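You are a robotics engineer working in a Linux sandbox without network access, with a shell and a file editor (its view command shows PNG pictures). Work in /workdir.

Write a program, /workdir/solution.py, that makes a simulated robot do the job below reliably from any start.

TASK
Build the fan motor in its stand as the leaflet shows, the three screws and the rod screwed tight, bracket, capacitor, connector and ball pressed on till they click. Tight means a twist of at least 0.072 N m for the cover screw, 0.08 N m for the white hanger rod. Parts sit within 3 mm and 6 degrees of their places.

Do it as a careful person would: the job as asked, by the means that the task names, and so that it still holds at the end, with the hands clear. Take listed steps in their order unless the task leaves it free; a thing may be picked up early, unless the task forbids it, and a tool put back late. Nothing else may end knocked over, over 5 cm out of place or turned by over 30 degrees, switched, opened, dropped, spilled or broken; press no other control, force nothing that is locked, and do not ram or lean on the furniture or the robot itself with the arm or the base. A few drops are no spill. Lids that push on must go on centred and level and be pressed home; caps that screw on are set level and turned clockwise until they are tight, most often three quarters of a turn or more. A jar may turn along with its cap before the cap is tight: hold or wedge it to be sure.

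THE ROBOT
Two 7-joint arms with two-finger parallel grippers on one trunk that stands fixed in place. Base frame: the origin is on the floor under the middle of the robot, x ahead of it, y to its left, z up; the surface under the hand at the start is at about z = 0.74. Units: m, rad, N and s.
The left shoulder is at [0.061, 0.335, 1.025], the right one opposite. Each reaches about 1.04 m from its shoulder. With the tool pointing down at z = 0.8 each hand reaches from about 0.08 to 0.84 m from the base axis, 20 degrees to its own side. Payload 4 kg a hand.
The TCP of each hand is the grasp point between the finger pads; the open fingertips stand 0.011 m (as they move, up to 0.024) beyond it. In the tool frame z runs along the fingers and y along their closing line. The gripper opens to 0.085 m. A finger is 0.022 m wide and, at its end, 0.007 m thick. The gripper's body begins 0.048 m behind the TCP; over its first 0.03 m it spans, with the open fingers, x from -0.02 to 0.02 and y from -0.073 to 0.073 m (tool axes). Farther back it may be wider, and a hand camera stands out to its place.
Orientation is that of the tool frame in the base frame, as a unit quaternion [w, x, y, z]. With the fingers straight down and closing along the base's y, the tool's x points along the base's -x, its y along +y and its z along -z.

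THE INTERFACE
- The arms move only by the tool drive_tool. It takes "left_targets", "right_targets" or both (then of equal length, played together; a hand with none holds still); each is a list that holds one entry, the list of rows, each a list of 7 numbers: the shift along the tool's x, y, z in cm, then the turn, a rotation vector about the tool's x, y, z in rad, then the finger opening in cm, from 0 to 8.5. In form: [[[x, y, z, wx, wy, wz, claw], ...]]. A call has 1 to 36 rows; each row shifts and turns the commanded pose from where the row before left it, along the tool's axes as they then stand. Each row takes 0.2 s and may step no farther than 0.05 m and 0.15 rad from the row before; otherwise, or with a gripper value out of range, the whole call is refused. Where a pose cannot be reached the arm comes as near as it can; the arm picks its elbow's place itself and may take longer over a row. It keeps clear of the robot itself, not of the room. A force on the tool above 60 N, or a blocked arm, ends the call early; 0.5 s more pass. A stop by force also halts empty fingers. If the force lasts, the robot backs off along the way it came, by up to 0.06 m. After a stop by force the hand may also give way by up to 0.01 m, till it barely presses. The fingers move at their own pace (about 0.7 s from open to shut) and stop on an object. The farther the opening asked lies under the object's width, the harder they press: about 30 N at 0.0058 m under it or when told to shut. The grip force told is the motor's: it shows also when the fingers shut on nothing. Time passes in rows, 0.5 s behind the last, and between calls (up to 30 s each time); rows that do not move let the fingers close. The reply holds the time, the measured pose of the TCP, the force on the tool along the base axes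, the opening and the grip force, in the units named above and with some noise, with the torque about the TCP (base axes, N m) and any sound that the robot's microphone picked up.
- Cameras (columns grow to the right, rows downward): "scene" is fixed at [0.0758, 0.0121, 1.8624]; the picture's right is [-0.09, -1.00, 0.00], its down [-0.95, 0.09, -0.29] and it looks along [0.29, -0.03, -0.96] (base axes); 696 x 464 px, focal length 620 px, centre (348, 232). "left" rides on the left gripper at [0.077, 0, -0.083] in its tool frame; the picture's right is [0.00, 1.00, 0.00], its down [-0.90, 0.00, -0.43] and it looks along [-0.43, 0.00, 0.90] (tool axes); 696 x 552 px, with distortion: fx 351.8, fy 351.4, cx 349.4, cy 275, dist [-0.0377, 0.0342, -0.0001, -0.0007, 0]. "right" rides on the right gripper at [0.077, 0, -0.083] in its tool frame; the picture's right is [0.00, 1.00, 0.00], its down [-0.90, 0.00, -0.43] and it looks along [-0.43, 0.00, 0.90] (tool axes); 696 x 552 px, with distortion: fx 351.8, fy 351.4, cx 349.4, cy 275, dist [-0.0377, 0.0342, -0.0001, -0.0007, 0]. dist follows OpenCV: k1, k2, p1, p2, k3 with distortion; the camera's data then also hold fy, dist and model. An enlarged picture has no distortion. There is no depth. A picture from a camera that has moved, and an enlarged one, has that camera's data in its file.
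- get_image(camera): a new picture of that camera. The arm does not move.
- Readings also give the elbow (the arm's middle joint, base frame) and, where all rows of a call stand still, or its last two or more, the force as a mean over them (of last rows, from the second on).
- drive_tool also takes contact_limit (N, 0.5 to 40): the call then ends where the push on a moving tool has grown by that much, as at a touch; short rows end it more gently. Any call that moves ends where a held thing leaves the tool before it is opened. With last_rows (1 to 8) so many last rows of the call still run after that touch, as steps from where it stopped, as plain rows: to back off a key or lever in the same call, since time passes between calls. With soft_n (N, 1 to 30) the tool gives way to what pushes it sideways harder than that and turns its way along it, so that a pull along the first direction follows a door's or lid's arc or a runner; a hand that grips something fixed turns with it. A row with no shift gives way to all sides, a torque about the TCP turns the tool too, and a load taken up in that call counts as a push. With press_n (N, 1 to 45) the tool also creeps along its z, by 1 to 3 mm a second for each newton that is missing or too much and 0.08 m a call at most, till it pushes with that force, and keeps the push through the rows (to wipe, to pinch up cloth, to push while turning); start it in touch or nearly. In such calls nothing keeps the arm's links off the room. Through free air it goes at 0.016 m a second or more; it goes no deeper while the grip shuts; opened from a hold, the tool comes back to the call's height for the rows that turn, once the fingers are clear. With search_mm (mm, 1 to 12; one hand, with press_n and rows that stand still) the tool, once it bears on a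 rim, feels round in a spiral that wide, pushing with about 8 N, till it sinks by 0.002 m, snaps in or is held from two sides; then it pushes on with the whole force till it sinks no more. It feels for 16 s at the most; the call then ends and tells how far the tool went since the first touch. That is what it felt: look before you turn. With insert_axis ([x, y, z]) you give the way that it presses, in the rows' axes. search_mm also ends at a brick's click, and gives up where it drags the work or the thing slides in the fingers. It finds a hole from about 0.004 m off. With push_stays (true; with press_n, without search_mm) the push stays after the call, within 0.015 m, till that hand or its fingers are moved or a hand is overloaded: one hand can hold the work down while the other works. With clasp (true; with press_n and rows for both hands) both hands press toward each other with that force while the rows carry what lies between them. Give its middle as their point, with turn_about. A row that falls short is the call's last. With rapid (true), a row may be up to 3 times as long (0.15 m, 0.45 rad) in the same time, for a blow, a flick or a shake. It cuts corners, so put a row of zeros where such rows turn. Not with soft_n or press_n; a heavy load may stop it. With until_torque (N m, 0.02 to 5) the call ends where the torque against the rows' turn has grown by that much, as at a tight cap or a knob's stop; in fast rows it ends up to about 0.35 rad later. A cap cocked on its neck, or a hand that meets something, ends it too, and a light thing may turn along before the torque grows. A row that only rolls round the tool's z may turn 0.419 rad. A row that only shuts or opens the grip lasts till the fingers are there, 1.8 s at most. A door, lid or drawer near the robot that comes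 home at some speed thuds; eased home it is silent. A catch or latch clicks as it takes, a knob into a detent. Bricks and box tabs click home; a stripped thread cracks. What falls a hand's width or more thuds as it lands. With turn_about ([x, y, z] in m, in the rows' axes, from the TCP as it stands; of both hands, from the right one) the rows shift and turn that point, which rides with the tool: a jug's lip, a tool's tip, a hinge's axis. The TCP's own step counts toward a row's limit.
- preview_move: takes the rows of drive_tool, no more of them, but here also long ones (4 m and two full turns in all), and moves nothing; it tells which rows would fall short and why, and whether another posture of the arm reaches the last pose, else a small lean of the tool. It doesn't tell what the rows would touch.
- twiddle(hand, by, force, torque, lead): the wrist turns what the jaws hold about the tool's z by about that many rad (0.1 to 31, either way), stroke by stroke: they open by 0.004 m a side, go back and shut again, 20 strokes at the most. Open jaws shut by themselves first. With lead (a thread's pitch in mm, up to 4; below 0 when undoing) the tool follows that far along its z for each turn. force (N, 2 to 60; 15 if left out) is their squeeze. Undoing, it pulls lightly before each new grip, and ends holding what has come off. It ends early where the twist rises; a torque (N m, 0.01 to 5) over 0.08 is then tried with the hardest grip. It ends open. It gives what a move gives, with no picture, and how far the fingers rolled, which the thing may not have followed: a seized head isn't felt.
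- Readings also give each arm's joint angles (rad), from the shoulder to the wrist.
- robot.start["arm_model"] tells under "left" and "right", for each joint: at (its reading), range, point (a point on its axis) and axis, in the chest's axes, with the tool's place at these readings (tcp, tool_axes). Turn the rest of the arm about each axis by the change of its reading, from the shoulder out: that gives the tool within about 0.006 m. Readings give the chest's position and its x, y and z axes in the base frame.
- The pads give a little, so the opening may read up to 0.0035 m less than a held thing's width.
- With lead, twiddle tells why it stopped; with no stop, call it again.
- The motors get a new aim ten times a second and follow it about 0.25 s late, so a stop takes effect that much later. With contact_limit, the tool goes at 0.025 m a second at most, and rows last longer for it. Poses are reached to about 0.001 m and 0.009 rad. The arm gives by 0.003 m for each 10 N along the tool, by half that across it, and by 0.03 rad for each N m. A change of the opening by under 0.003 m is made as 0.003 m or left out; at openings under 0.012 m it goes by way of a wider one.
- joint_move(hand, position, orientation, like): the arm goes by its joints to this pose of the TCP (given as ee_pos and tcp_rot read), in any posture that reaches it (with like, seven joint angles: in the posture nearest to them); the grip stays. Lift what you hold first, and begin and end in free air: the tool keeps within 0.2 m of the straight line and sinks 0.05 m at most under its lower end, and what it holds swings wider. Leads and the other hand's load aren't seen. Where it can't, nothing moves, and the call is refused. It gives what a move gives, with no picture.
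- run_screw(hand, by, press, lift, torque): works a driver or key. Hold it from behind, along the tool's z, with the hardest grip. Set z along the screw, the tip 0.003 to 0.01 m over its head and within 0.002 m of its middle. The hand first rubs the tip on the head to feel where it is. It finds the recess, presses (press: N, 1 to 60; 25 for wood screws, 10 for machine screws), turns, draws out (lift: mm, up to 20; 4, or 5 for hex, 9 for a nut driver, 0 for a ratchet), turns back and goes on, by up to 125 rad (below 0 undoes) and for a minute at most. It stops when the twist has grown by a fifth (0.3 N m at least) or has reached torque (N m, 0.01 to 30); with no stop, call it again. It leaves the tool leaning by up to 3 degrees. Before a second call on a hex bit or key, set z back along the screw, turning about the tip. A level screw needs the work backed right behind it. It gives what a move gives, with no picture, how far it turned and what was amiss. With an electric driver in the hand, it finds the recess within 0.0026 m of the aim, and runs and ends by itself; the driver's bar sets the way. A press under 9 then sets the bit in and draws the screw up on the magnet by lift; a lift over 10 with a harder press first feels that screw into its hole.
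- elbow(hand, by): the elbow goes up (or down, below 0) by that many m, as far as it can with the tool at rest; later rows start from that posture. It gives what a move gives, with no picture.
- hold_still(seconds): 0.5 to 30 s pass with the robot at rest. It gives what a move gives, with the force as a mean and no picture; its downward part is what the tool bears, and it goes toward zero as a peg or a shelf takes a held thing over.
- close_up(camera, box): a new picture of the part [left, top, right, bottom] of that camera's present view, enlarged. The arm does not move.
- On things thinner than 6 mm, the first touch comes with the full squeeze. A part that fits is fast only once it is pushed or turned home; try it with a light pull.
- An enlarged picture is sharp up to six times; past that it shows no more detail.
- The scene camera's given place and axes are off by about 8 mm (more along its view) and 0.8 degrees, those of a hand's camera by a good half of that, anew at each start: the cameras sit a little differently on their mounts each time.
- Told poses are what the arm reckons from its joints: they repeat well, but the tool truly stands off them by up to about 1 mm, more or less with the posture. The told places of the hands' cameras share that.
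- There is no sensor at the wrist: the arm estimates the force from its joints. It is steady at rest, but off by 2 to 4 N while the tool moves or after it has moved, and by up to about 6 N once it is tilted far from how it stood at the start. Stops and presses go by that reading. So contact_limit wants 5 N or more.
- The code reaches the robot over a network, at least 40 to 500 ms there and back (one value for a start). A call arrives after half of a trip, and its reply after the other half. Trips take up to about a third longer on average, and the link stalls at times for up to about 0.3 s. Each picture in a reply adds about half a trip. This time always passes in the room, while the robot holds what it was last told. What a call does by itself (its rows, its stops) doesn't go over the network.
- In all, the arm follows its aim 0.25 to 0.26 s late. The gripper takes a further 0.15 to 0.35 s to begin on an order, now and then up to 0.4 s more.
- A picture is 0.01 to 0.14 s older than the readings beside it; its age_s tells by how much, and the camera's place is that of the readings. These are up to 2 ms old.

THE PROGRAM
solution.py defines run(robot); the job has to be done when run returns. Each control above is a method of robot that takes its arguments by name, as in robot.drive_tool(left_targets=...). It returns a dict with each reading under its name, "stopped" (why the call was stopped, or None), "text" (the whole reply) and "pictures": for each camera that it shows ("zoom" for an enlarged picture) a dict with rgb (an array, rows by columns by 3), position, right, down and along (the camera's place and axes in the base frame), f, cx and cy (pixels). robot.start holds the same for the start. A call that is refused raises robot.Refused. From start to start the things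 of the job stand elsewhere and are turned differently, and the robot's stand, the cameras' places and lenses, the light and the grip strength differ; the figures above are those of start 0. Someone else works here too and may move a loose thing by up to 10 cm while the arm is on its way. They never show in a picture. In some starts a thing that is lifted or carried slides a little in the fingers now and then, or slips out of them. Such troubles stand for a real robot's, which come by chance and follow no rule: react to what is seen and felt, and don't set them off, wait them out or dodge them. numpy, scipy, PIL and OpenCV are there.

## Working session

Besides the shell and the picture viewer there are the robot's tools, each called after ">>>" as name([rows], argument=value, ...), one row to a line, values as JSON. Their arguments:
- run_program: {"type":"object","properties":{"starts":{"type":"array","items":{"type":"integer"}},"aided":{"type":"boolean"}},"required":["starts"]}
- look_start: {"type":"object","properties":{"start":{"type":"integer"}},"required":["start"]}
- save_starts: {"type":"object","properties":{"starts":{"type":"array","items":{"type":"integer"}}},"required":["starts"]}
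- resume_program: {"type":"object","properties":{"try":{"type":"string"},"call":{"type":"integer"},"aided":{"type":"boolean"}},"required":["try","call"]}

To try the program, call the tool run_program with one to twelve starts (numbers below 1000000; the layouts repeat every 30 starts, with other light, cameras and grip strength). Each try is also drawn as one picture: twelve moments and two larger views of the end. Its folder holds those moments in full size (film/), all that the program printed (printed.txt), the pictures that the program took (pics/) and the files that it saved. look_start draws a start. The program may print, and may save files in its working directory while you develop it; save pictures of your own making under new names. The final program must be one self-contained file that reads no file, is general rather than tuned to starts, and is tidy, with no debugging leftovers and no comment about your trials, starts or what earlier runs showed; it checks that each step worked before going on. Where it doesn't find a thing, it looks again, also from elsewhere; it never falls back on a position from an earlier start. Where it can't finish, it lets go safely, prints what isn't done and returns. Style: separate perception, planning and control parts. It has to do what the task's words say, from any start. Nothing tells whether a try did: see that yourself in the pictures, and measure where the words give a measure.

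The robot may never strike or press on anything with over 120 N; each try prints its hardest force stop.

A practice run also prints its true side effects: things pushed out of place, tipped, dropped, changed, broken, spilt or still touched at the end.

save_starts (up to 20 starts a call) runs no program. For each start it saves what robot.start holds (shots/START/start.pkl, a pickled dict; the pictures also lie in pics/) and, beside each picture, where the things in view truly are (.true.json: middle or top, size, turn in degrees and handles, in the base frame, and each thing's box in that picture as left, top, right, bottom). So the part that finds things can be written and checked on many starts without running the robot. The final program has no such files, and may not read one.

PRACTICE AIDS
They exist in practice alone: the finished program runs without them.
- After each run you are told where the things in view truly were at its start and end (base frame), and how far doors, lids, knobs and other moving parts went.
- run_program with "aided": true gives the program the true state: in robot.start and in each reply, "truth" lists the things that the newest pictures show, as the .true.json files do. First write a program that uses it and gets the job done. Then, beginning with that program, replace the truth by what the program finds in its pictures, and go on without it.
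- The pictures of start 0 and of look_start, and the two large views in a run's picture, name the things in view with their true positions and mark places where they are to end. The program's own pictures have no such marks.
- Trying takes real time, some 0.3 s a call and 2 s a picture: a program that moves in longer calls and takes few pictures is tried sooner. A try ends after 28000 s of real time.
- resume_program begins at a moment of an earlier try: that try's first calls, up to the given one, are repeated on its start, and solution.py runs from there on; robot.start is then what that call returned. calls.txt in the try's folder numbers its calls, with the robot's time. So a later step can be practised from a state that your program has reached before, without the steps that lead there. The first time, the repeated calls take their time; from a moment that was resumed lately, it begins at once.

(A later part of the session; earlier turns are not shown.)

```bash
cd /workdir && cat src/f_control.py; cat dev/harness.py; cat dev/mk.sh dev/sub.py dev/lg dev/lib.py dev/ov.py
```

```text
# ======================================================================================
# Control: the arms
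# ======================================================================================

Load = namedtuple('Load', 'shape pose width')    # a held part, with its pose in the tool frame


class Link:
    """Passes calls on to the robot and keeps its latest readings."""

    def __init__(self, robot):
        self.robot, self.readings, self.snaps = robot, robot.start, 0

    def act(self, control, **arguments):
        try:
            self.readings = getattr(self.robot, control)(**arguments)
        except self.robot.Refused as refusal:
            raise Failure(f'{control} was refused: {refusal}')
        self.snaps += any('heard' in line and ('snap' in line or 'click' in line)
                          for line in self.readings['text'].splitlines())
        return self.readings


class Hand:
    """One arm with its gripper and camera."""

    def __init__(self, link, name):
        self.link, self.name = link, name
        self.side = 1 if name == 'left' else -1
        start = link.robot.start
        chest = Pose(start['chest position'], orthonormal(np.array(start['chest axes']).T))
        self.arm = Linkage(start['arm_model'][name], chest, self.side)
        self.home = pointing_down([0.30, 0.40 * self.side, 1.08], 0.2 * self.side)
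        self.bias = np.zeros(3)     # added to told places, so that both hands agree on the motor
        self.camera_error, self.white = Pose(), np.ones(3)
        self.aim, self.claw, self.load = self.pose, self.opening, None

    def reading(self, what):
        return np.array(self.link.readings[f'{self.name}_{what}'])

    @property
    def pose(self):
        return Pose(self.reading('ee_pos') + self.bias, Rotation.from_quat(np.roll(self.reading('tcp_rot'), -1)).as_matrix())

    @property
    def opening(self):
        return float(self.reading('opening'))

    @property
    def body(self):
        return gripper(self.pose, self.opening)

    @property
    def carried(self):
        return Thing(self.load.shape, self.pose @ self.load.pose)

    @property
    def outline(self):
        """Points on the gripper and on what it holds, in the tool frame."""
        points = gripper(Pose(), max(self.opening, self.claw)).skin[::2]
        return np.vstack([points, self.load.pose @ self.load.shape.skin[::3]]) if self.load else points

    def holds(self, width):
        return -4 * MM < self.opening - width < 2.5 * MM

    def reluctance(self, point):
        """The cost of sending this hand to a point: it keeps to its own side."""
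        return 4 * max(0, -self.side * point[1])

    def play(self, poses, rest=0, **options):
        """Runs through poses and openings row by row. Tells whether the robot ended that early."""
        rows, start = [], self.aim
        for goal in [*poses, *[None] * rest]:
            step = Pose()
            if isinstance(goal, Pose):
                step, self.aim = self.aim.inv() @ goal, goal
            elif goal is not None:
                self.claw = goal
            rows.append([*(step.p * 100).tolist(), *turn_vector(step.R).tolist(), min(float(self.claw), FULL_OPENING) * 100])
        for first in range(0, len(rows), 36):
            stop = self.link.act('drive_tool', **{f'{self.name}_targets': [rows[first:first + 36]]}, **options)['stopped']
            if stop:
                course = unit(self.aim.p - start.p)
                on_line = self.aim.shifted(course * ((self.pose.p - self.aim.p) @ course))
                self.aim = on_line if "row's line" in stop else self.pose
                return True
        return False

    def move(self, goal, step=40 * MM, rest=0):
        """A straight move through free air, in legs short enough to keep the elbow up. Rows are relative,
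        so each reading serves to correct the idea of where they have put the aim."""
        poses = self.arm.line(self.aim, goal, step)
        legs = 1 + len(poses) // 16
        for number, leg in enumerate(np.array_split(poses, legs), 1):
            if self.play(leg, rest if number == legs else 0):
                raise Failure(f'the {self.name} hand was stopped: {self.link.readings["stopped"]}')
            miss = self.aim.inv() @ self.pose
            if length(miss.p) > 8 * MM or length(turn_vector(miss.R)) > 0.1:
                self.aim = self.pose
                raise Failure(f'the {self.name} hand cannot reach {goal.p.round(3)}')
            self.aim = self.aim @ Pose(0.4 * miss.p, turn(0.2 * turn_vector(miss.R)))
            if len(poses) > 5:
                self.raise_elbow()

    def raise_elbow(self):
        sideways = unit(np.cross(Z, self.arm.wrist(self.pose)))
        if abs((self.reading('elbow') - self.arm.shoulder) @ sideways) > 0.12:
            self.link.act('elbow', hand=self.name, by=0.3)

    def swing_to(self, goal):
        """A move by the joints, high above the bench, into the posture with the elbow up."""
        self.link.act('joint_move', hand=self.name, position=(goal.p - self.bias).tolist(),
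                      orientation=np.roll(Rotation.from_matrix(goal.R).as_quat(), 1).tolist(),
                      like=self.arm.posture(goal).tolist())
        self.aim = goal if length(self.pose.p - goal.p) < 3 * MM else self.pose

    def feel(self, goal, limit=7):
        """Goes towards the goal until the tool touches something. Tells whether it did."""
        return self.play(self.arm.line(self.aim, goal, 4 * MM), contact_limit=limit)

    def steady(self):
        """The force and the torque on the tool at rest."""
        self.link.act('hold_still', seconds=0.5)
        return self.reading('force'), self.reading('moment')

    def set_claw(self, opening):
        self.play([opening], rest=1)

    def picture(self, point, radius, others=()):
        """An enlarged picture of what lies within the radius round the point."""
        seen = (self.pose @ CAMERA_ON_TOOL @ self.camera_error).inv() @ point
        lens = self.link.robot.start['pictures'][self.name]
        size = np.array(lens['rgb'].shape[1::-1])
        ray = seen[:2] / seen[2]
        middle = np.array([lens['cx'], lens['cy']]) + lens['f'] * ray * (1 + lens['dist'][0] * ray @ ray)
        half = size * np.clip(radius * lens['f'] * length(seen) / seen[2] ** 2 / size[1], 1 / 12, 1 / 2)
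        middle = np.clip(middle, half, size - half)
        reply = self.link.robot.close_up(camera=self.name, box=np.r_[middle - half, middle + half].tolist())
        picture = dict(reply['pictures']['zoom'])
        picture['position'] = picture['position'] + self.bias
        return View(picture, self.camera_error, self.white, [self.body, *others])


# ---------------- development harness (not part of the final program) ----------------
import pickle, time, traceback, os, glob
np.set_printoptions(precision=1, suppress=True, linewidth=200)
DEV = dict(skip=[], until=None)
#OPTIONS
class Spy:
    def __init__(s, robot): s.r = robot; s.start = robot.start; s.Refused = robot.Refused; s.truth = None; s.calls = 0; s.clock = robot.start.get('clock', 0); s.hist = []
    def __getattr__(s, n):
        def f(**k):
            s.calls += 1
            r = getattr(s.r, n)(**k)
            if r.get('truth'): s.truth = r['truth']['things'] if isinstance(r['truth'], dict) else r['truth']
            s.clock = r.get('clock', s.clock)
            extra = [l for l in r['text'].split('\n') if l.startswith('heard')]
            if r.get('stopped') and 'as much as was asked' not in r['stopped']: extra.append(r['stopped'][:170])
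            if n == 'twiddle': extra += [l for l in r['text'].split('\n') if l.startswith(('fingers rolled', 'strokes', 'stopped'))]
            if n == 'elbow': extra.append('elbow')
            if extra: log('!!', n, extra)
            return r
        return f
SPY = None; LOG = open('log.txt', 'w'); PICS = []
def log(*a):
    LOG.write('%4d %5.0f ' % (SPY.calls, SPY.clock) + ' '.join(('%.2f' % x if isinstance(x, (float, np.floating)) else str(x)) for x in a) + '\n'); LOG.flush()
class V(np.ndarray):
    def __str__(s): return '(' + ' '.join('%.1f' % x for x in np.ravel(s)) + ')'
    __format__ = lambda s, f: str(s)
def mm(p): return np.round(np.asarray(p) * 1e3, 1).view(V)
def deg(p): return 'tilt %.1f yaw %.1f' % (p.tilt / DEG, p.yaw / DEG)
REC = open('rec.pkl', 'wb')
def overlay(tag, view, *things):
    pickle.dump(dict(tag=tag, at=SPY.calls, call=view.call, camera=(view.camera.p, view.camera.R), white=view.white, things=[(s.name, p.p, p.R) for s, p in things], blinds=[(t.shape.name, t.pose.p, t.pose.R, getattr(t.shape, 'opening', 0)) for t in view.blinds], truth=SPY.truth), REC); REC.flush()
    im = np.ascontiguousarray(view.rgb[:, :, ::-1]).astype(np.uint8)
    for (shape, pose), col in zip(things, [(0, 0, 255), (0, 255, 0), (255, 0, 0)] * 9):
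        for u in view.project(view.outline(shape, pose)[0]): cv2.circle(im, (int(np.clip(u[0], -999, 2999) * 16), int(np.clip(u[1], -999, 2999) * 16)), 14, col, -1, cv2.LINE_AA, 4)
    cv2.putText(im, '%d %s' % (SPY.calls, tag), (4, 24), 0, 0.8, (0, 255, 255), 2)
    os.makedirs('ov', exist_ok=True); PICS.append(0); cv2.imwrite('ov/%04d_%03d_%s.jpg' % (SPY.calls, len(PICS), tag.replace(' ', '_')), im)
def truth_of(thing):
    key = thing.shape.name.split()[-1]
    c = [o for o in SPY.truth or [] if key in o['name']]
    if not c: return ''
    o = min(c, key=lambda o: np.linalg.norm(np.array(o['centre']) - thing.middle))
    return 'truth d%s t%s y%s' % (mm(thing.middle - o['centre']), o['tilt'], o['yaw'])
def after(owner, name, hook):
    d = owner if isinstance(owner, dict) else None
    old = d[name] if d else getattr(owner, name)
    def new(*a, **k):
        r = old(*a, **k)
        try: hook(r, *a, **k)
        except Exception: log('hook', name, traceback.format_exc()[-300:])
        return r
    d.__setitem__(name, new) if d else setattr(owner, name, new)
G = globals(); LAST = {}
after(G, 'gripper_shape', lambda r, o: setattr(r, 'opening', o))
after(Job, 'look_twice', lambda r, *a: LAST.update(views=r))
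def _cal(r, job, hand): log('calibrated', hand.name, mm(hand.camera_error.p), mm(turn_vector(hand.camera_error.R)), 'motor', mm(job.scene.motor.p), deg(job.scene.motor), 'bias', mm(hand.bias), 'miss', LAST['miss'] * 1e3, 'n', LAST['n'], 'white', hand.white * 100)
after(G, 'calibrate', lambda r, v, *a: LAST.update(miss=r[2], n=len(v)))
after(Job, 'calibrate', _cal)
def _rec(r, views, shapes, *a):
    log('recognised', len(r), 'of', len(shapes), ' '.join('%s %.2f %d,%d;' % (t.shape.name, t.quality, *(t.middle[:2] * 1e3)) for t in r))
    if len(r) < len(shapes) or len(shapes) < 3:
        for v in views[:8]: v.explain([]); overlay('survey', v, *[(t.shape, t.pose) for t in r])
after(G, 'recognise', _rec)
def _ex(r, job, hand, thing):
    log('examined', hand.name, thing.shape.name, 'q', r[0].quality, mm(r[0].middle), deg(r[0].pose), 'moved', mm(r[0].middle - thing.middle), truth_of(r[0]))
    for v in LAST['views']: overlay('examine', v, (thing.shape, r[0].pose))
after(Job, 'examine', _ex)
def _cg(r, job, hands, thing, *a):
    g = r[0]; c = thing.footing.inv() @ g.tool
    log('grasp', r[1], g.hand.name, 'in footing', mm(c.p), 'lean %.0f' % (angle_between(c.axis, -Z) / DEG), 'tilt %.0f' % (angle_between(g.tool.axis, -Z) / DEG), 'roll %.0f' % (g.hand.arm.roll(g.tool) / DEG), 'open', mm(g.opening))
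after(Job, 'choose_grasp', _cg)
def _fit(r, shape, pose, views, reach=0, leeway=None, axes=None):
    if sys._getframe(2).f_code.co_name == 'pick':
        log('hover', mm(r.p - pose.p), 'edge', views[0].edge_score(shape, r)[0]); overlay('hover', views[0], (shape, r))
    if sys._getframe(2).f_code.co_name == 'fitted' and sys._getframe(3).f_code.co_name == 'inspect': LAST['seen'] = r
import sys
after(G, 'fit', _fit)
after(Job, 'pick', lambda r, job, g, t: log('picked', 'opening', mm(g.hand.opening), 'in hand', mm(g.hand.load.pose.p), 'F', g.hand.reading('force')))
after(Job, 'sink', lambda r, job, h, d: log('  sank', h.name, 'left', mm(r), 'at', mm(h.pose.p), 'F', h.reading('force')))
after(Hand, 'picture', lambda r, *a: setattr(r, 'call', SPY.calls))
def _mv(r, h, *a, **k):
    if DEV.get('moves'): log('    moved', h.name, mm(h.aim.p), 'res', mm(h.pose.p - h.aim.p), mm(turn_vector(h.pose.R @ h.aim.R.T)))
after(Hand, 'move', _mv); after(Hand, 'feel', _mv); after(Hand, 'swing_to', _mv)
def _hp(r, thing, tool, view, *a):
    m = fit(thing.shape, r, [view], 2 * MM, SLIPPED, tool.R); LAST['free'] = mm((m @ thing.shape.middle - r @ thing.shape.middle) @ tool.R)[[0, 2]], '%.1f' % (turn_vector(m.R @ r.R.T) @ tool.R[:, 1] / DEG), view.edge_score(thing.shape, m)[0]
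after(G, 'held_pose', _hp)
_regard = Job.regard
def regard(job, hand, view, *a):
    old = hand.load.pose; _regard(job, hand, view, *a); new = hand.load.pose
    log('  regard', hand.load.shape.name, 'shift', mm(new @ hand.load.shape.middle - old @ hand.load.shape.middle), 'turn %.1f' % (turn_vector(new.R @ old.R.T)[1] / DEG), 'edge', view.edge_score(hand.load.shape, hand.carried.pose)[0], 'free', *LAST['free'], truth_of(hand.carried))
    overlay('regard', view, (hand.load.shape, hand.carried.pose))
Job.regard = regard
_rem = Job.remeasure
def remeasure(job, name, views, *a):
    old = job.scene.built[name]; _rem(job, name, views, *a); new = job.scene.built[name]
    if sys._getframe(1).f_code.co_name != 'inspect': log('  remeasured', name, mm(new.pose.p - old.pose.p), deg(new.pose), 'edges', [round(float(v.edge_score(new.shape, new.pose)[0]), 2) for v in views])
    for v in views: overlay('mate ' + name, v, (new.shape, new.pose))
Job.remeasure = remeasure
def _spot(r, shape, guess, views):
    log('  spotted', mm(r.p - guess.p), turn_vector(r.R @ guess.R.T) / DEG, [round(float(v.edge_score(shape, r)[0]), 2) for v in views])
    for v in views: overlay('spot', v, (shape, r))
after(G, 'spot', _spot)
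after(Job, 'height_over_seat', lambda r, *a: log('  over seat', mm(r)))
after(Job, 'press', lambda r, job, h, f: log('  pressed', r, mm(h.pose.p)))
after(Job, 'twist', lambda r, job, h, *a: log('  twist %.3f' % r, 'open', mm(LAST.get('held', 0))))
after(Hand, 'steady', lambda r, h: h.opening < 0.012 and LAST.update(held=h.opening))
after(Job, 'pass_over', lambda r, *a: log('passed; in hand', mm(r.load.pose.p), 'opening', mm(r.opening)))
def _ins(r, job, hand, step):
    t = job.scene.built[step.name]; V = LAST['views']; s = fit(step.shape, t.pose, V, 2 * MM); e = lambda p: [round(float(v.edge_score(step.shape, p)[0]), 2) for v in V]
    log('inspect', step.name, 'miss', mm(t.pose.p - seat_of(step, job.scene).p), e(t.pose), 'free', mm(s.p - t.pose.p), 'tilt %.1f' % (s.tilt / DEG), e(s), truth_of(t))
after(Job, 'inspect', _ins)
_print = print
def print(*a): log('PRINT', *a); _print(*a)
SHAPES = {s.name: s for s in list(G.values()) if isinstance(s, Shape)}
def freeze(job):
    th = lambda t: (t.shape.name, t.pose.p, t.pose.R, t.quality)
    sc = job.scene
    return dict(motor=(sc.motor.p, sc.motor.R), loose=[th(t) for t in sc.loose], fixtures=[th(t) for t in sc.fixtures], built={k: th(t) for k, t in sc.built.items()},
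                hands=[(h.bias, h.camera_error.p, h.camera_error.R, h.white, h.aim.p, h.aim.R, h.claw) for h in job.hands], calls=SPY.calls, start={k: (v if k != 'pictures' else {n: dict(p, rgb=p['rgb'][:, :, :1] * 0) for n, p in v.items()}) for k, v in SPY.start.items()}, readings={k: v for k, v in job.link.readings.items() if k != 'pictures'})
def thaw(job, d):
    th = lambda x: Thing(SHAPES[x[0]], Pose(x[1], x[2]), x[3]); sc = job.scene
    sc.motor = Pose(*d['motor']); sc.loose = [th(x) for x in d['loose']]; sc.fixtures = [th(x) for x in d['fixtures']]; sc.built = {k: th(x) for k, x in d['built'].items()}
    job.link.readings = d['readings']
    for h, x in zip(job.hands, d['hands']): h.bias = x[0]; h.camera_error = Pose(x[1], x[2]); h.white = x[3]; h.aim = Pose(x[4], x[5]); h.claw = x[6]
_work, _set_up, _run = Job.work, Job.set_up, run
STATE = None
def work(job, step):
    if step.name in job.scene.built: return
    if DEV['until'] == step.name: raise KeyboardInterrupt
    pickle.dump(freeze(job), open('state_%04d.pkl' % SPY.calls, 'wb'))
    log('=====', step.name, 'cpu %.0f' % time.process_time())
    return _work(job, step)
def set_up(job):
    if STATE: thaw(job, STATE)
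    else: _set_up(job)
Job.work, Job.set_up = work, set_up
def run(robot):
    global SPY, STATE
    SPY = Spy(robot)
    if robot.start.get('clock', 0) > 1:
        best = None
        for f in glob.glob('/workdir/runs/*_start%s/state_*.pkl' % os.getcwd().split('start')[-1].split('_')[0]):
            d = pickle.load(open(f, 'rb')); e = abs(d['readings']['clock'] - robot.start['clock']) + 1e3 * np.abs(np.array(d['readings']['left_ee_pos']) - robot.start['left_ee_pos']).max()
            if best is None or e < best[0]: best = (e, f, d)
        STATE = best[2]; SPY.start = STATE['start']; SPY.calls = STATE['calls']; log('resumed', best[:2])
    try: _run(SPY)
    except KeyboardInterrupt: pass
    except Exception: log(traceback.format_exc()); _print(traceback.format_exc()[-600:])
    log('end cpu %.0f' % time.process_time())
#!/bin/bash
# usage: mk.sh ['python options']
cd /workdir; cat src/*.py > /tmp/sol.py; python3 - "$1" <<'P'
import sys
open('/workdir/solution.py','w').write(open('/tmp/sol.py').read()+open('/workdir/dev/harness.py').read().replace('#OPTIONS',sys.argv[1]))
P
python3 -m pyflakes solution.py 2>/dev/null | head; python3 -c "import ast;ast.parse(open('/workdir/solution.py').read())"
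def sub(f,a,b):
    f='/workdir/'+(f if '/' in f else {'a':'src/a_math.py','b':'src/b_solids.py','c':'src/c_parts.py','d':'src/d_perception.py','e':'src/e_planning.py','f':'src/f_control.py','g':'src/g_job.py','h':'dev/harness.py'}[f])
    s=open(f).read(); assert s.count(a)==1,(f,a,s.count(a)); open(f,'w').write(s.replace(a,b))
def between(f,a,b,new):
    """replace from the start of a up to (not including) b"""
    f='/workdir/'+(f if '/' in f else {'a':'src/a_math.py','b':'src/b_solids.py','c':'src/c_parts.py','d':'src/d_perception.py','e':'src/e_planning.py','f':'src/f_control.py','g':'src/g_job.py','h':'dev/harness.py'}[f])
    s=open(f).read(); assert s.count(a)==1,(f,a,s.count(a)); i=s.index(a); j=s.index(b,i+1) if b else len(s); open(f,'w').write(s[:i]+new+s[j:])
#!/bin/bash
# lg run from to [exclude regex]
awk -v a=${2:-0} -v b=${3:-99999} '$1>=a && $1<=b' /workdir/runs/$1/log.txt | grep -v "${4:-zzzz}" | sed 's/  */ /g; s/tilt 0.0 //; s/-0\.0/0/g; s/ F \[.*//' | cut -c1-${W:-190}
import glob,pickle,sys,time
for f in sorted(glob.glob('/workdir/src/[a-e]_*.py')): exec(compile(open(f).read(),f,'exec'))
sys.path.insert(0,'/workdir/dev')
from show import montage
np.set_printoptions(precision=2,suppress=True,linewidth=170)
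def draw(v,shape,pose,im=None,col=(0,0,255),crop=None,txt=''):
    im=np.ascontiguousarray(v.rgb[:,:,::-1]).astype(np.uint8) if im is None else im
    P,_=v.outline(shape,pose)
    for u in v.project(P): cv2.circle(im,(int(u[0]*16),int(u[1]*16)),16,col,-1,cv2.LINE_AA,4)
    if crop:
        c=v.project(pose@shape.middle); h=max(40,shape.size*crop/v.pixel_size(pose.p))
        s=200/h; im=cv2.warpAffine(im,np.array([[s,0,200-s*c[0]],[0,s,200-s*c[1]]]),(400,400))
    cv2.putText(im,txt,(4,20),0,0.6,(0,255,255),2)
    return im
def datasets():
    return {int(g.split('start')[1].split('/')[0]):pickle.load(open(g,'rb')) for g in sorted(glob.glob('/workdir/runs/02[01]_*/data.pkl'))}
CAL=pickle.load(open('/workdir/dev/cal.pkl','rb')) if glob.glob('/workdir/dev/cal.pkl') else {}
NAMES={'ball bearing':BEARING,'rotor ring':RING,'wound stator':STATOR,'brass spacer':SPACER,'upper motor cover':UPPER_COVER,'black collar':COLLAR,'white bell cover':BELL,'cover screw':SCREW,'clip bracket':BRACKET,'black box capacitor':CAPACITOR,'blue connector':CONNECTOR,'white hanger rod':ROD,'black hanger ball':BALL,'yellow screwdriver':DRIVER}
def cams(s,d):
    out={}
    for h in ('left','right'):
        e=Pose(*CAL[s,h]); v=View(d['cal'+h+'0'],e)
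        w=np.median(sample(v.rgb,v.project(d['org']+[.0178,.007,.781]+band(0,65.5))[None])[0],0); out[h]=(e,w/w[1])
    return out
def bbox_mid(t):
    P=t.pose@t.shape.skin; return t.middle
import json
from PIL import Image
SHAPES={s.name:s for s in list(globals().values()) if isinstance(s,Shape)}
def records(run,tag=''):
    f=open(f'/workdir/runs/{run}/rec.pkl','rb'); out=[]
    while True:
        try: r=pickle.load(f)
        except EOFError: break
        r['run']=run
        if r['tag'].startswith(tag): out.append(r)
    return out
@functools.lru_cache(None)
def picfiles(run):
    calls=[int(l.split()[0]) for l in open(f'/workdir/runs/{run}/calls.txt') if 'close_up' in l]
    fs=sorted(glob.glob(f'/workdir/runs/{run}/pics/*_zoom.json'),key=lambda f:int(f.split('/')[-1].split('_')[0]))
    return dict(zip(calls[::-1],[f[:-5] for f in fs[::-1]]))
def picfile(run,call): return picfiles(run)[call]
def view_of(r,off=None):
    base=picfile(r['run'],r['call'])
    p=json.load(open(base+'.json')); p['rgb']=np.array(Image.open(base+'.png').convert('RGB'))
    bl=[Thing(gripper_shape(o) if n=='gripper' else SHAPES[n],Pose(q,R)) for n,q,R,o in r['blinds']]
    v=View(p,Pose(),r['white'],[b for b in bl if b.shape.name=='gripper']); v.camera=Pose(*r['camera']); v.explain([b for b in bl if b.shape.name!='gripper'])
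    return v,[Thing(SHAPES[n],Pose(q,R)) for n,q,R in r['things']]
import sys,glob,cv2,numpy as np
# usage: ov.py run ncol scale pat...
run=sys.argv[1]; ncol=int(sys.argv[2]); sc=float(sys.argv[3]); fs=[]
for p in sys.argv[4:]: fs+=sorted(glob.glob(f'/workdir/runs/{run}/ov/{p}*'))
ims=[cv2.resize(cv2.imread(f),(int(696*sc),int(552*sc)),interpolation=cv2.INTER_AREA) for f in fs]
while len(ims)%ncol: ims.append(ims[0]*0)
cv2.imwrite('/tmp/m.png',np.vstack([np.hstack(ims[i:i+ncol]) for i in range(0,len(ims),ncol)])); print(len(fs))
```

```bash
cd /workdir && cat src/g_job.py
```

```text
# ======================================================================================
# Control: the job
# ======================================================================================

SEARCH = [0, 0] + [0.6 * MM * heading(k * np.pi / 2) for k in (0, 2, 1, 3)] + [1.3 * MM * heading(k + 0.5) for k in range(6)]


class Job:
    """Builds the motor."""

    def __init__(self, robot):
        self.link, self.scene = Link(robot), Scene()
        self.hands = Hand(self.link, 'left'), Hand(self.link, 'right')
        self.steps = leaflet_steps()

    # ---- Getting about ----

    def other(self, hand):
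        return self.hands[hand is self.hands[0]]

    def obstacles(self, hand):
        other = self.other(hand)
        return [*self.scene.things, other.body, *([other.carried] if other.load else [])]

    def travel(self, hand, goal, rest=0):
        waypoints = route(hand.arm, hand.aim, goal, hand.outline, self.obstacles(hand), self.scene.bench + BOARD_HEIGHT)
        for pose in waypoints:
            hand.move(pose, rest=rest if pose is goal else 0)

    def park(self, hand):
        if length(hand.aim.p - hand.home.p) > 0.01:
            self.travel(hand, hand.home)

    def look(self, hand, point, radius=0.06, distance=0.19, slant=12, bearing=None):
        self.park(self.other(hand))
        bearing = hand.arm.azimuth(point) if bearing is None else bearing
        self.travel(hand, viewpoint(hand.arm, bearing, hand.outline, self.obstacles(hand), point, distance, slant * DEG), 2)
        return hand.picture(point, radius, [hand.carried] if hand.load else [])

    def look_twice(self, hand, thing):
        """Two close views of a thing, at different slants."""
        size = thing.shape.size
        if not hand.load and hand.claw < 0.05:
            hand.set_claw(0.06)
        views = [self.look(hand, thing.middle, max(0.06, 1.2 * size), 0.17 + 1.3 * size, slant) for slant in (12, 32)]
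        for view in views:
            view.explain(self.scene.near(thing.middle, 0.1, but=thing))
        return views

    # ---- Finding things ----

    def set_up(self):
        for hand in self.hands[::-1]:
            hand.swing_to(hand.home)
        self.find_motor(self.hands[0])
        for hand in self.hands:
            self.calibrate(hand)
        self.scene.fixtures = [Thing(LEAFLET, self.scene.motor @ Pose([0.195, 0.078, -RIM_HEIGHT]))]
        self.survey([step.shape for step in self.steps] + [STRIP, DRIVER])

    def find_motor(self, hand):
        for x, y in (0.44, 0.1), (0.36, 0.1), (0.4, -0.1), (0.44, 0.3):
            spot = np.array([x, y, 1.12])
            self.travel(hand, leaning(pointing_down(spot, 0), np.pi, 0.3, spot), 2)
            stand = find_stand(hand.picture(np.array([x + 0.06, y - 0.02, BENCH_TOP]), 0.22), BENCH_TOP)
            if stand:
                return self.note_motor(upright([*stand.p[:2], BENCH_TOP + RIM_HEIGHT], stand.yaw))
        raise Failure('the stand is not to be seen')

    def note_motor(self, pose):
        self.scene.motor, self.scene.built['lower cover'] = pose, Thing(LOWER_COVER, pose)

    def calibrate(self, hand):
        """Finds how the hand's camera sits, from views of the stand and a touch on its plate."""
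        motor, views, stands = self.scene.motor, [], []
        for roll, distance in (0, 0.27), (-1.2, 0.2), (1.2, 0.2), (-0.6, 0.24), (0.6, 0.24):
            view = self.look(hand, motor.p, 0.1, distance, 14, hand.arm.azimuth(motor.p) + roll)
            stand = find_stand(view, self.scene.bench, (motor.p, 25 * MM))
            if stand:
                views.append(view)
                stands.append(stand)
            if len(views) >= 3 and calibrate(views, stands)[2] < 0.7 * MM:
                break
        if len(views) < 3:
            raise Failure(f'the {hand.name} camera does not make out the stand')
        seen = calibrate(views, stands)[1]
        rim = self.feel_height(hand, seen @ np.array([-0.09, 0, PLATE_HEIGHT - RIM_HEIGHT])) + RIM_HEIGHT - PLATE_HEIGHT
        hand.camera_error, seen, _ = calibrate(views, stands, rim)
        hand.white = white_of(views[0], stands[0])
        if hand is self.hands[0]:
            self.note_motor(seen)
        else:
            hand.bias = motor.p - seen.p
            hand.aim = hand.aim.shifted(hand.bias)

    def feel_height(self, hand, point):
        hand.set_claw(0)
        over = pointing_down(point + Z * 0.075, hand.arm.azimuth(point))
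        self.travel(hand, over)
        hand.move(over.shifted(-Z * 0.035))
        self.sink(hand, over.shifted(-Z * 0.07))
        height = hand.pose.p[2] - finger_length(0) + 0.3 * MM
        hand.move(over)
        hand.set_claw(0.06)
        return height

    def sink(self, hand, goal):
        """Goes down gently to the goal, or till the tool bears on something. Gives the way that was left."""
        for _ in range(4):
            before = hand.aim.p[2]
            if not hand.feel(goal):
                return 0.0
            self.check_load(hand)
            if before - hand.aim.p[2] < 1.2 * MM or hand.aim.p[2] - goal.p[2] < MM:
                break
        return hand.aim.p[2] - goal.p[2]

    def survey(self, shapes, thorough=False):
        """Looks over the bench on both sides of the stand for things of these shapes."""
        xs, ys = ((-0.15, 0.01, 0.16), (0.1, 0.29, 0.46)) if thorough else ((-0.1, 0.11), (0.19, 0.39))
        views = []
        for hand in self.hands[::-1]:
            for row, y in enumerate(ys):
                for x in xs[::-1] if row % 2 else xs:
                    point = self.scene.motor.p + [x, y * hand.side, BOARD_HEIGHT - RIM_HEIGHT]
                    views.append(self.look(hand, point, 0.135, 0.345, 10))
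        self.note(recognise(views, shapes, self.scene.bench, self.scene.things))

    def note(self, things):
        for thing in things:
            (self.scene.fixtures if thing.shape in (STRIP, DRIVER) else self.scene.loose).append(thing)

    def search(self, shape, point):
        """Looks for a thing that is no longer where it was: first near there, then everywhere."""
        count = len(self.scene.loose)
        hand = self.hands[int(point[1] < self.scene.motor.p[1])]
        point = np.r_[point[:2], self.scene.bench + BOARD_HEIGHT]
        self.note(recognise([self.look(hand, point, 0.135, 0.345, 10)], [shape], self.scene.bench, self.scene.things))
        for thorough in False, True:
            if len(self.scene.loose) == count:
                self.survey([shape], thorough)

    def examine(self, hand, thing):
        """Measures a loose thing from close by. Gives it anew, with the ground that it rests on."""
        views, shape, bench = self.look_twice(hand, thing), thing.shape, self.scene.bench
        self.scene.loose.remove(thing)
        starts = [thing.pose] + sightings(views[0], shape, bench + BOARD_HEIGHT, 1, (thing.middle, 12 * MM))
        seen = finest(settle(shape, start, views, bench) for start in starts if possible(Thing(shape, start), self.scene.things))
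        if seen is None or seen.quality < LEAST_QUALITY:
            self.search(shape, thing.middle)
            raise Failure(f'the {shape.name} was not where it had been seen')
        seen = right_way_up(seen, views[0])
        self.scene.loose.append(seen)
        return seen, Ground(views[0], seen.middle, bench)

    # ---- Taking things ----

    def fetch(self, step):
        """Gets the step's part into a hand that can put it in. Gives that hand."""
        for _ in range(4):
            if not any(thing.shape is step.shape for thing in self.scene.loose):
                self.search(step.shape, self.scene.motor.p)
            things = [thing for thing in self.scene.loose if thing.shape is step.shape]
            if not things:
                raise Failure(f'no {step.shape.name} is to be found')
            thing = max(things, key=lambda thing: room(thing.skin, self.scene.near(thing.middle, 0.05, but=thing)) - thing.pose.tilt)
            hand = self.hands[int(thing.middle[1] < self.scene.motor.p[1])]
            thing, ground = self.examine(hand, thing)
            grasp, purpose = self.choose_grasp(self.hands, thing, ground, step)
            if grasp.hand is not hand:
                hand = grasp.hand
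                thing, ground = self.examine(hand, thing)
                grasp, purpose = self.choose_grasp([hand], thing, ground, step)
            self.pick(grasp, thing)
            if purpose == 'work':
                return hand
            if purpose == 'pass':
                return self.pass_over(hand, step)
            self.lay_down(hand, thing.lie)
        raise Failure(f'the {step.shape.name} offers no hold')

    def choose_grasp(self, hands, thing, ground, step):
        """A grasp with which to put the thing in, or else to pass it to the other hand, or else to shift it."""
        def workable(grasp):
            cost, tool = self.setting(grasp.hand, step, grasp.tool.inv() @ thing.pose, grasp.width)
            return cost if tool else None

        lies = thing.lie.tilt > 0.1
        holds = PASSING_HOLDS.get(thing.shape, []) if lies else WORKING_HOLDS[thing.shape]
        grasp = plan_grasp(hands, thing, holds, self.scene, ground, (lambda _: 0) if lies else workable)
        if grasp:
            return grasp, 'pass' if lies else 'work'
        holds = SHIFTING_HOLDS.get((thing.shape, lies), []) + holds
        grasp = plan_grasp(hands, thing, holds, self.scene, ground, lambda _: 0)
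        if grasp:
            return grasp, 'shift'
        raise Failure(f'there is no room for the fingers at the {thing.shape.name}')

    def pick(self, grasp, thing):
        hand, tool, width, opening = grasp
        over = above(tool, thing)
        hand.set_claw(opening)
        self.travel(hand, over, 2)
        view = hand.picture(thing.middle, max(0.05, 1.2 * thing.shape.size))
        view.explain(self.scene.near(thing.middle, 0.1, but=thing))
        seen = fit(thing.shape, thing.pose, [view], 1.5 * MM, LEVEL)
        if view.edge_score(thing.shape, seen)[0] < 0.15 or length(seen.p - thing.pose.p) > 3 * MM:
            raise Failure(f'the {thing.shape.name} has moved')
        to_the_floor = tool.p[2] - finger_length(width) - thing.skin[:, 2].min() < 1.2 * MM
        beyond = 3 * MM * to_the_floor
        if self.sink(hand, tool.shifted(-Z * beyond)) > beyond + 2.5 * MM:
            hand.move(over)
            raise Failure(f'the fingers met something at the {thing.shape.name}')
        hand.set_claw(0)
        if not hand.holds(width):
            hand.set_claw(opening)
            hand.move(over)
            raise Failure(f'the fingers missed the {thing.shape.name}')
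        slip = (hand.pose.inv() @ tool.p) * [1, 0, not to_the_floor]
        hand.load = Load(thing.shape, (tool.inv() @ thing.pose).shifted(slip), width)
        self.scene.loose.remove(thing)
        hand.move(over, 15 * MM)
        self.check_load(hand)

    def check_load(self, hand):
        if hand.load and not hand.holds(hand.load.width):
            raise Failure(f'the {hand.load.shape.name} has slipped from the fingers')

    def regard(self, hand, view, may_slide=True):
        """Finds how the held part sits in the fingers."""
        self.check_load(hand)
        view.explain([])
        hand.load = hand.load._replace(pose=hand.pose.inv() @ held_pose(hand.carried, hand.pose, view, may_slide))

    def pass_over(self, giver, step):
        """Hands a part that is held by its foot to the other hand, which takes it by its top."""
        taker, shape = self.other(giver), step.shape
        width = WORKING_HOLDS[shape][0].width * MM
        meeting = plan_meeting(giver, taker, self.scene, lambda grip: self.setting(taker, step, grip.inv(), width)[1])
        if not meeting:
            raise Failure(f'the hands cannot meet to pass the {shape.name}')
        showing, grip = meeting
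        self.travel(giver, showing, 2)
        self.regard(giver, giver.picture(giver.carried.middle, 0.05))
        taker.set_claw(0.05)
        views = []
        for pose in backed_off(giver.carried.pose @ grip):
            (taker.move if views else functools.partial(self.travel, taker))(pose, rest=2)
            views.append(taker.picture(giver.carried.middle, 0.055, [giver.body]))
        seen = spot(shape, giver.carried.pose, views)
        self.check_load(giver)
        taking = seen @ grip
        taker.set_claw(width + 9 * MM)
        taker.move(taking @ Pose(-Z * 0.015))
        taker.feel(taking)
        slip = (taker.pose.inv() @ taking.p) * [1, 0, 1]
        taker.set_claw(0)
        if not taker.holds(width) or slip[2] > 2.5 * MM:
            taker.set_claw(width + 9 * MM)
            taker.move(taking @ Pose(-Z * 0.05))
            raise Failure(f'the {taker.name} hand missed the {shape.name}')
        giver.set_claw(giver.load.width + 8 * MM)
        giver.load, taker.load = None, Load(shape, grip.inv().shifted(slip), width)
        giver.move(giver.aim @ Pose(-Z * 0.05))
        self.park(giver)
        return taker

    def lay_down(self, hand, lie):
        """Puts the held part down where it has room, resting in that way."""
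        shape, carried, width = hand.load
        footing = Thing(shape, hand.carried.pose).footing
        resting = footing.inv() @ hand.carried.pose
        for place in self.scene.free_spots(shape, hand.pose.p)[:40:4]:
            tool = plan_setting(hand.arm, carried @ resting.inv(), width + 8 * MM, Pose(place),
                                self.scene.things, 0.03, 0, 0)[1]
            if tool:
                self.travel(hand, tool.shifted(Z * 0.03))
                self.sink(hand, tool.shifted(-Z * 6 * MM))
                self.scene.loose.append(hand.carried)
                return self.let_go(hand)
        raise Failure(f'there is no room to lay down the {shape.name}')

    def let_go(self, hand):
        thing, width = hand.carried, hand.load.width
        hand.load = None
        hand.set_claw(width + 8 * MM)
        hand.move(above(hand.aim, thing), 15 * MM)

    # ---- Putting things in ----

    def setting(self, hand, step, carried, width, now=None):
        return plan_setting(hand.arm, carried, width + 8 * MM, seat_of(step, self.scene), self.scene.things,
                            rise_of(step), step.entry * MM, step.shape.turns, now)

    def put_in(self, hand, step):
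        """Lowers the held part onto its seat; where it does not enter, looks again and tries beside."""
        rise, tool, touched = rise_of(step), None, False
        for offset in SEARCH:
            tool = self.aligned(hand, step, tool)
            if length(tool.shifted(Z * rise).p - hand.aim.p) > 2 * MM:
                self.travel(hand, tool.shifted(Z * rise), 2)
            view = hand.picture(hand.carried.pose.p, max(0.045, 1.15 * step.shape.size))
            self.regard(hand, view, not touched)
            view.hands = [*view.hands, hand.carried]
            self.remeasure(step.mate, [view], np.array([*step.offset[:2], step.mouth]) * MM, 0.6 * step.shape.size + 6 * MM)
            tool = self.aligned(hand, step, tool)
            hand.move(tool.shifted(offset + Z * (depth_of(step) + 4 * MM)))
            self.sink(hand, tool.shifted(offset - Z * 6 * MM))
            height = self.height_over_seat(hand, step)
            if height < step.entry * MM:
                return
            if abs(height - depth_of(step)) < 6 * MM:
                touched = True
                hand.load = hand.load._replace(pose=hand.pose.inv() @ hand.carried.pose.shifted(Z * (depth_of(step) - height)))
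            hand.move(hand.aim.shifted(Z * (rise - height)), rest=2)
        raise Failure(f'the {step.name} does not go in')

    def aligned(self, hand, step, now):
        tool = self.setting(hand, step, hand.load.pose, hand.load.width, now)[1]
        if not tool:
            raise Failure(f'the {step.name} cannot be put in as it is held')
        return tool

    def height_over_seat(self, hand, step):
        return hand.carried.pose.p[2] - seat_of(step, self.scene).p[2]

    def remeasure(self, name, views, mouth=None, radius=0.0):
        """Fits a part of the motor anew, and last by its edges round the mouth that another part is to enter.
        The stator may lean a little till the cover is on."""
        thing = self.scene.built[name]
        for view in views:
            view.explain(self.scene.near(thing.middle, 0.1, but=thing))
        leeway = BUILT_IN[:3] + (0.02, 0.02, 0.02) if thing.shape is STATOR else BUILT_IN
        pose = fit(thing.shape, thing.pose, views, 1.5 * MM, leeway)
        if radius:
            pose = fit(thing.shape.detail(mouth, radius), pose, views, 0.8 * MM, (0.3 * MM, 0.3 * MM) + BUILT_IN[2:5] + (1e-4,))
        self.scene.built[name] = Thing(thing.shape, pose)

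    def press(self, hand, force):
        """Pushes down, harder and harder, till something snaps. Tells whether it did."""
        snaps, start, idle = self.link.snaps, hand.pose.p[2], hand.reading('force')[2]
        for _ in range(12):
            hand.play([hand.aim.shifted(-Z * 1.5 * MM)], rest=1)
            if self.link.snaps > snaps or hand.reading('force')[2] - idle > force or start - hand.pose.p[2] > 7 * MM:
                break
        hand.play([hand.aim.shifted(Z * (hand.pose.p[2] - hand.aim.p[2]))])
        return self.link.snaps > snaps

    def inspect(self, hand, step):
        """Tells whether a part is seen on its seat."""
        thing = self.scene.built[step.name]
        views = self.look_twice(hand, thing)
        self.remeasure(step.name, views)
        return True

    # ---- Screwing ----

    def twist(self, hand, axis, opening):
        """Opens the fingers, and gives the twist about a vertical axis that they held till then."""
        def torque():
            force, moment = hand.steady()
            return moment[2] + np.cross(hand.pose.p - axis, force)[2]

        held = torque()
        hand.set_claw(opening)
        return held - torque()

    def tighten_screw(self, hand, step):
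        screw = self.scene.built[step.name].pose
        plan = plan_screw_strokes([hand, self.other(hand)], screw, self.scene.motor)
        if not plan:
            raise Failure(f'{step.name} is out of reach')
        hand, offset, first, last = plan
        self.park(self.other(hand))
        hand.set_claw(16 * MM)
        self.travel(hand, screw_tool(screw, offset, first, 0.025))
        self.sink(hand, screw_tool(screw, offset, first, 3 * MM))
        forth = [screw_tool(screw, offset, bearing) for bearing in np.linspace(first, last, 13)]
        back = [screw_tool(screw, offset, bearing, 2.5 * MM) for bearing in np.linspace(last, first, 9)]
        tight = 0
        for stroke in range(24):
            hand.play([forth[0], 0.0, *forth[1:]], rapid=True)
            if stroke * (first - last) > 7 * np.pi:
                tight = tight + 1 if self.twist(hand, screw.p, 16 * MM) > 0.075 else 0
            if tight == 2:
                break
            here = np.argmax([np.trace(pose.R.T @ hand.aim.R) for pose in back])
            hand.play([16 * MM, *back[here:]], rapid=True)
        hand.set_claw(16 * MM)
        hand.move(hand.aim.shifted(Z * 0.03))
        return tight == 2

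    def tighten_rod(self, step):
        rod, bracket = (self.scene.built[name].pose for name in (step.name, 'bracket'))
        plan = plan_rod_turning(self.hands, rod, upright(bracket.p, self.scene.motor.yaw), self.scene.things)
        if not plan:
            raise Failure('the rod is out of reach')
        turner, turning, holder, holding = plan
        self.park(turner)
        holder.set_claw(56 * MM)
        self.travel(holder, holding @ Pose(-Z * 0.05))
        holder.feel(holding, 10)
        holder.set_claw(0)
        turner.set_claw(32 * MM)
        rolls = [turning @ upright((0, 0, 0), roll) for roll in np.linspace(-2.5, 2.5, 13)]
        self.travel(turner, rolls[0].shifted(Z * 0.05))
        self.sink(turner, rolls[0])
        for stroke in range(6):
            sunk = [pose.shifted(-Z * 1.2 * MM * (stroke + k / 12)) for k, pose in enumerate(rolls)]
            back = [pose.shifted(-Z * 1.2 * MM * (stroke + 1)) for pose in rolls[::-1]]
            turner.play([0.0, *sunk[1:], 32 * MM, *back[1:7 if stroke == 5 else 13]], rapid=True)
        for _ in range(4):
            text = self.link.act('twiddle', hand=turner.name, by=6.0, force=20, torque=0.15, lead=1.5)['text']
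            if 'twist' in text:
                break
        turner.aim = turner.pose
        turner.set_claw(32 * MM)
        turner.move(turner.aim.shifted(Z * 0.06))
        self.park(turner)
        holder.set_claw(56 * MM)
        holder.move(holding @ Pose(-Z * 0.05))
        return holder

    # ---- The steps ----

    def attempt(self, step):
        hand = self.fetch(step)
        snaps = self.link.snaps
        self.put_in(hand, step)
        if step.finish == 'snap' and self.link.snaps == snaps:
            self.press(hand, 30)
        self.scene.built[step.name] = Thing(step.shape, seat_of(step, self.scene))
        self.let_go(hand)
        if step.finish == 'tighten screw':
            self.tighten_screw(hand, step)
        if step.finish == 'tighten rod':
            hand = self.tighten_rod(step)
        self.inspect(hand, step)

    def recover(self):
        """Gets both hands free after a step has failed."""
        for hand in self.hands:
            if hand.load and not hand.holds(hand.load.width):
                lost, hand.load = hand.carried, None
                self.search(lost.shape, lost.middle)
            if hand.load:
                self.lay_down(hand, None)

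    def work(self, step):
        for _ in range(5):
            try:
                self.recover()
                return self.attempt(step)
            except Failure as failure:
                print(f'{step.name}: {failure}')
        raise Failure(f'the {step.name} is not in')


def run(robot):
    job = Job(robot)
    job.set_up()
    for step in job.steps:
        job.work(step)
    for hand in job.hands:
        job.park(hand)
```

```bash
cd /workdir && ls runs | tail -20; W=170 dev/lg 026_start6 0 9999 "moved \|sank\|regard\|remeasured" | head -120
```

```text
021_start17
021_start19
021_start22
021_start23
021_start26
021_start28
021_start3
021_start6
021_start7
021_start8
022_start0
022_start2
023_start0
024_start0
025_start0
025_start2
026_start0
026_start3
026_start5
026_start6
 10 34 !! elbow ['elbow']
 23 57 calibrated left (2.6 1.7 -6.6) (1.3 9.4 -20.2) motor (468.6 -42.7 781.5) yaw 0.9 bias (0.0 0.0 0.0) miss 0.27 n 3 white [103.6 100. 92.1]
 34 83 !! elbow ['elbow']
 43 98 calibrated right (-4.3 0.5 -3.8) (10.8 -7.3 2.4) motor (468.6 -42.7 781.5) yaw 0.9 bias (0.1 -0.3 0.0) miss 0.20 n 3 white [103.2 100. 93.6]
 63 129 recognised 18 of 18 screwdriver 0.66 396,-303; upper cover 0.84 508,166; stator 0.74 553,332; bell 0.83 561,-228; rotor ring 0.98 404,333; rod 0.66 577,-332; scre
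 63 129 ===== lower bearing cpu 29
 69 162 grasp work left in footing (0.0 0 25.4) lean 0 tilt 0 roll -7 open 49.00
 73 167 hover (-0.4 -0.3 0.0) edge 0.97
 76 174 picked opening 35.00 in hand (-0.2 0.0 25.7)
 83 184 over seat 4.40
 92 195 inspect lower bearing miss (0.5 0.6 0.0) [0.96, 0.8] free (-0.6 -0.6 0.4) tilt 4.8 [0.96, 0.73] truth d(0.8 0.5 0.5) t0 y-89.0
 92 195 ===== rotor ring cpu 30
 98 206 grasp work left in footing (0 -56.5 25.5) lean 0 tilt 0 roll 9 open 25.00
 102 212 hover (-0.5 0.3 0) edge 0.92
 105 219 picked opening 12.20 in hand (0.2 -56.5 25.2)
 112 230 over seat 5.60
 121 242 inspect rotor ring miss (0.4 -1.1 0.0) [0.94, 0.81] free (0 0.1 0.2) tilt 1.5 [0.92, 0.8] truth d(-0.1 -0.4 0.5) t0 y-129.0
 121 242 ===== stator cpu 31
 127 252 grasp work left in footing (0.0 0 86.1) lean 0 tilt 0 roll -1 open 28.80
 131 257 hover (0.2 0.0 0.0) edge 0.80
 134 266 picked opening 14.40 in hand (-0.5 0 86.2)
 141 279 over seat -1.80
 150 291 inspect stator miss (0.7 0.5 0.0) [0.83, 0.67] free (0.0 0.2 0.5) tilt 1.0 [0.83, 0.66] truth d(-0.2 -0.5 0.5) t0 y-129.0
 150 291 ===== spacer cpu 32
 156 301 grasp work left in footing (3.5 0.0 27.1) lean 10 tilt 10 roll -10 open 35.50
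 160 307 hover (0.5 0.1 0.0) edge 0.83
 163 314 picked opening 20.90 in hand (1.1 0.0 27.8)
 170 330 over seat -0.40
 179 341 inspect spacer miss (-0.1 0.4 0.0) [0.76, 0.8] free (-0.1 -0.6 -0.2) tilt 3.4 [0.7, 0.8] truth d(-0.1 0.1 0.5) t0 y31.0
 179 341 ===== upper bearing cpu 34
 186 351 grasp work left in footing (0.0 0.0 25.4) lean 0 tilt 0 roll -2 open 49.00
 190 356 hover (-0.2 -0.6 0.0) edge 0.96
 193 363 picked opening 35.00 in hand (0.2 0.0 25.4)
 195 367 !! drive_tool ['heard: thud', 'stopped in row 6 (left hand): the held thing left the tool; the commanded pose is now the measured one']
 195 367 PRINT upper bearing: the left hand was stopped: stopped in row 6 (left hand): the held thing left the tool; the commanded pose is now the measured one
 198 370 recognised 1 of 1 bearing 0.92 400,67;
 205 379 grasp work left in footing (-3.2 0.8 29.6) lean 10 tilt 6 roll 17 open 49.00
 209 386 hover (0.4 1.2 0) edge 0.62
 211 392 !! drive_tool ['stopped in row 2 (left hand): the held thing left the tool; the commanded pose is now the measured one']
 213 395 PRINT upper bearing: the fingers missed the bearing
 220 404 grasp work left in footing (0 0.0 25.4) lean 0 tilt 0 roll -10 open 49.00
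 224 409 hover (0.0 -0.4 0.0) edge 0.98
 227 416 !! drive_tool ['stopped in row 5 (left hand): the held thing left the tool; the commanded pose is now the measured one']
 227 416 PRINT upper bearing: the left hand was stopped: stopped in row 5 (left hand): the held thing left the tool; the commanded pose is now the measured one
 230 420 recognised 1 of 1 bearing 0.97 405,87;
 237 429 grasp work left in footing (0.0 0.0 25.4) lean 0 tilt 0 roll -10 open 49.00
 241 435 hover (-0.3 -0.6 0.0) edge 0.98
 244 442 picked opening 35.00 in hand (-0.1 0 25.5)
 251 455 over seat -0.30
 260 466 inspect upper bearing miss (0.0 -0.6 0.0) [0.31, 0.94] free (0.2 -0.2 0.8) tilt 0.5 [0.31, 0.94] truth d(-0.2 -0.1 1.0) t0 y-95.0
 260 466 ===== upper cover cpu 38
 266 474 grasp work left in footing (0.0 0 47.1) lean 0 tilt 0 roll -9 open 59.00
 270 480 hover (0.2 0.9 0.1) edge 0.89
 273 487 picked opening 45.60 in hand (-0.1 0.0 46.8)
 281 503 over seat -0.40
 289 514 inspect upper cover miss (0.3 -1.5 0.0) [0.87, 0.62] free (0.3 -0.1 1.1) [0.87, 0.56] truth d(-8.5 0.0 0.8) t0 y-91.0
 289 514 ===== screw 1 cpu 40
 298 529 grasp work right in footing (0 0 35.5) lean 0 tilt 0 roll -10 open 22.80
 302 534 hover (-0.1 -0.1 0) edge 0.55
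 305 541 picked opening 8.70 in hand (-0.6 0.0 35.7)
 312 552 over seat 9.30
 338 638 twist 020 open 0.00
 343 650 twist 0.100 open 0.00
 348 662 twist 0.017 open 0.00
 353 674 twist 028 open 0.00
 358 686 twist 035 open 0.00
 363 698 twist 0.029 open 0.00
 368 710 twist 0.011 open 0.00
 373 722 twist 008 open 0.00
 378 735 twist 006 open 0.00
 383 747 twist 0.019 open 0.00
 388 759 twist 014 open 0.00
 393 771 twist 0.038 open 0.00
 398 784 twist 0.003 open 0.00
 403 796 twist 0.083 open 0.00
 408 808 twist 011 open 0.00
 413 820 twist 0.026 open 0.00
 416 826 PRINT screw 1: the right hand cannot reach [ 0.5 -0. 0.8]
 420 834 !! elbow ['elbow']
 426 841 grasp pass right in footing (-13.0 0.0 24.6) lean 0 tilt 0 roll 64 open 19.00
 430 847 hover (-0.4 0.1 0) edge 0.35
 433 855 picked opening 4.20 in hand (2.8 0.0 22.9)
 433 855 PRINT screw 1: the hands cannot meet to pass the screw
 445 874 grasp pass right in footing (-13.0 0 24.6) lean 0 tilt 0 roll -2 open 19.00
 449 878 hover (0.3 -0.4 0.0) edge 0.49
 452 886 picked opening 3.40 in hand (2.7 0 22.9)
 452 886 PRINT screw 1: the hands cannot meet to pass the screw
 465 904 grasp pass right in footing (-13.0 0.0 24.6) lean 0 tilt 0 roll -1 open 19.00
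 469 909 hover (0.5 -0.5 0) edge 0.50
 473 918 picked opening 3.40 in hand (3.0 0.0 22.9)
 477 928 !! elbow ['elbow']
 485 939 spotted (0.7 1.2 1.7) [-0.7 0.2 -0.2] [0.87, 0.58]
 494 956 passed; in hand (-0.2 0.0 35.3) opening 8.70
 501 968 over seat 5.60
 507 979 !! elbow ['elbow']
 530 1067 twist -0.156 open 8.70
 535 1080 twist 0.047 open 0.00
 540 1093 twist 0.002 open 0.00
 542 1101 !! drive_tool ['stopped in row 12 (left hand): the held thing left the tool; the commanded pose is now the measured one']
 545 1105 twist 0.021 open 0.00
 550 1117 twist 0.126 open 8.70
 555 1130 twist 0.108 open 8.70
 565 1142 inspect screw 1 miss (0 0.0 0.0) [0.91, 0.62] free (1.4 -1.0 -0.4) tilt 7.3 [0.79, 0.65] truth d(0.1 0.8 0.8) t0 y-80.0
 565 1142 ===== screw 2 cpu 45
 574 1158 grasp pass right in footing (-13.0 0.0 24.6) lean 0 tilt 0 roll 37 open 19.00
 578 1164 hover (0.2 -0.3 0.0) edge 0.41
 582 1173 picked opening 4.20 in hand (2.7 0.0 22.9)
 582 1173 PRINT screw 2: the hands cannot meet to pass the screw
 596 1194 grasp pass right in footing (-13.0 0.0 24.6) lean 0 tilt 0 roll -4 open 19.00
 600 1199 hover (0.3 -0.7 0.0) edge 0.47
 603 1206 picked opening 4.20 in hand (2.7 0.0 22.9)
 603 1206 PRINT screw 2: the hands cannot meet to pass the screw
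 615 1224 grasp pass right in footing (-13.0 0 24.6) lean 0 tilt 0 roll -3 open 19.00
 619 1229 hover (0.1 0.0 0.0) edge 0.47
 622 1236 picked opening 4.20 in hand (3.5 0 22.9)
 624 1239 !! drive_tool ['stopped in row 5 (right hand): the held thing left the tool; the commanded pose is now the measured one']
 624 1239 PRINT screw 2: the right hand was stopped: stopped in row 5 (right hand): the held thing left the tool; the commanded pose is now the measured one
 627 1242 recognised 1 of 1 screw 0.38 439,-389;
 634 1252 grasp shift right in footing (15.0 0.0 24.7) lean 0 tilt 0 roll -7 open 22.80
 638 1257 hover (-0.3 0.2 0) edge 0.49
```

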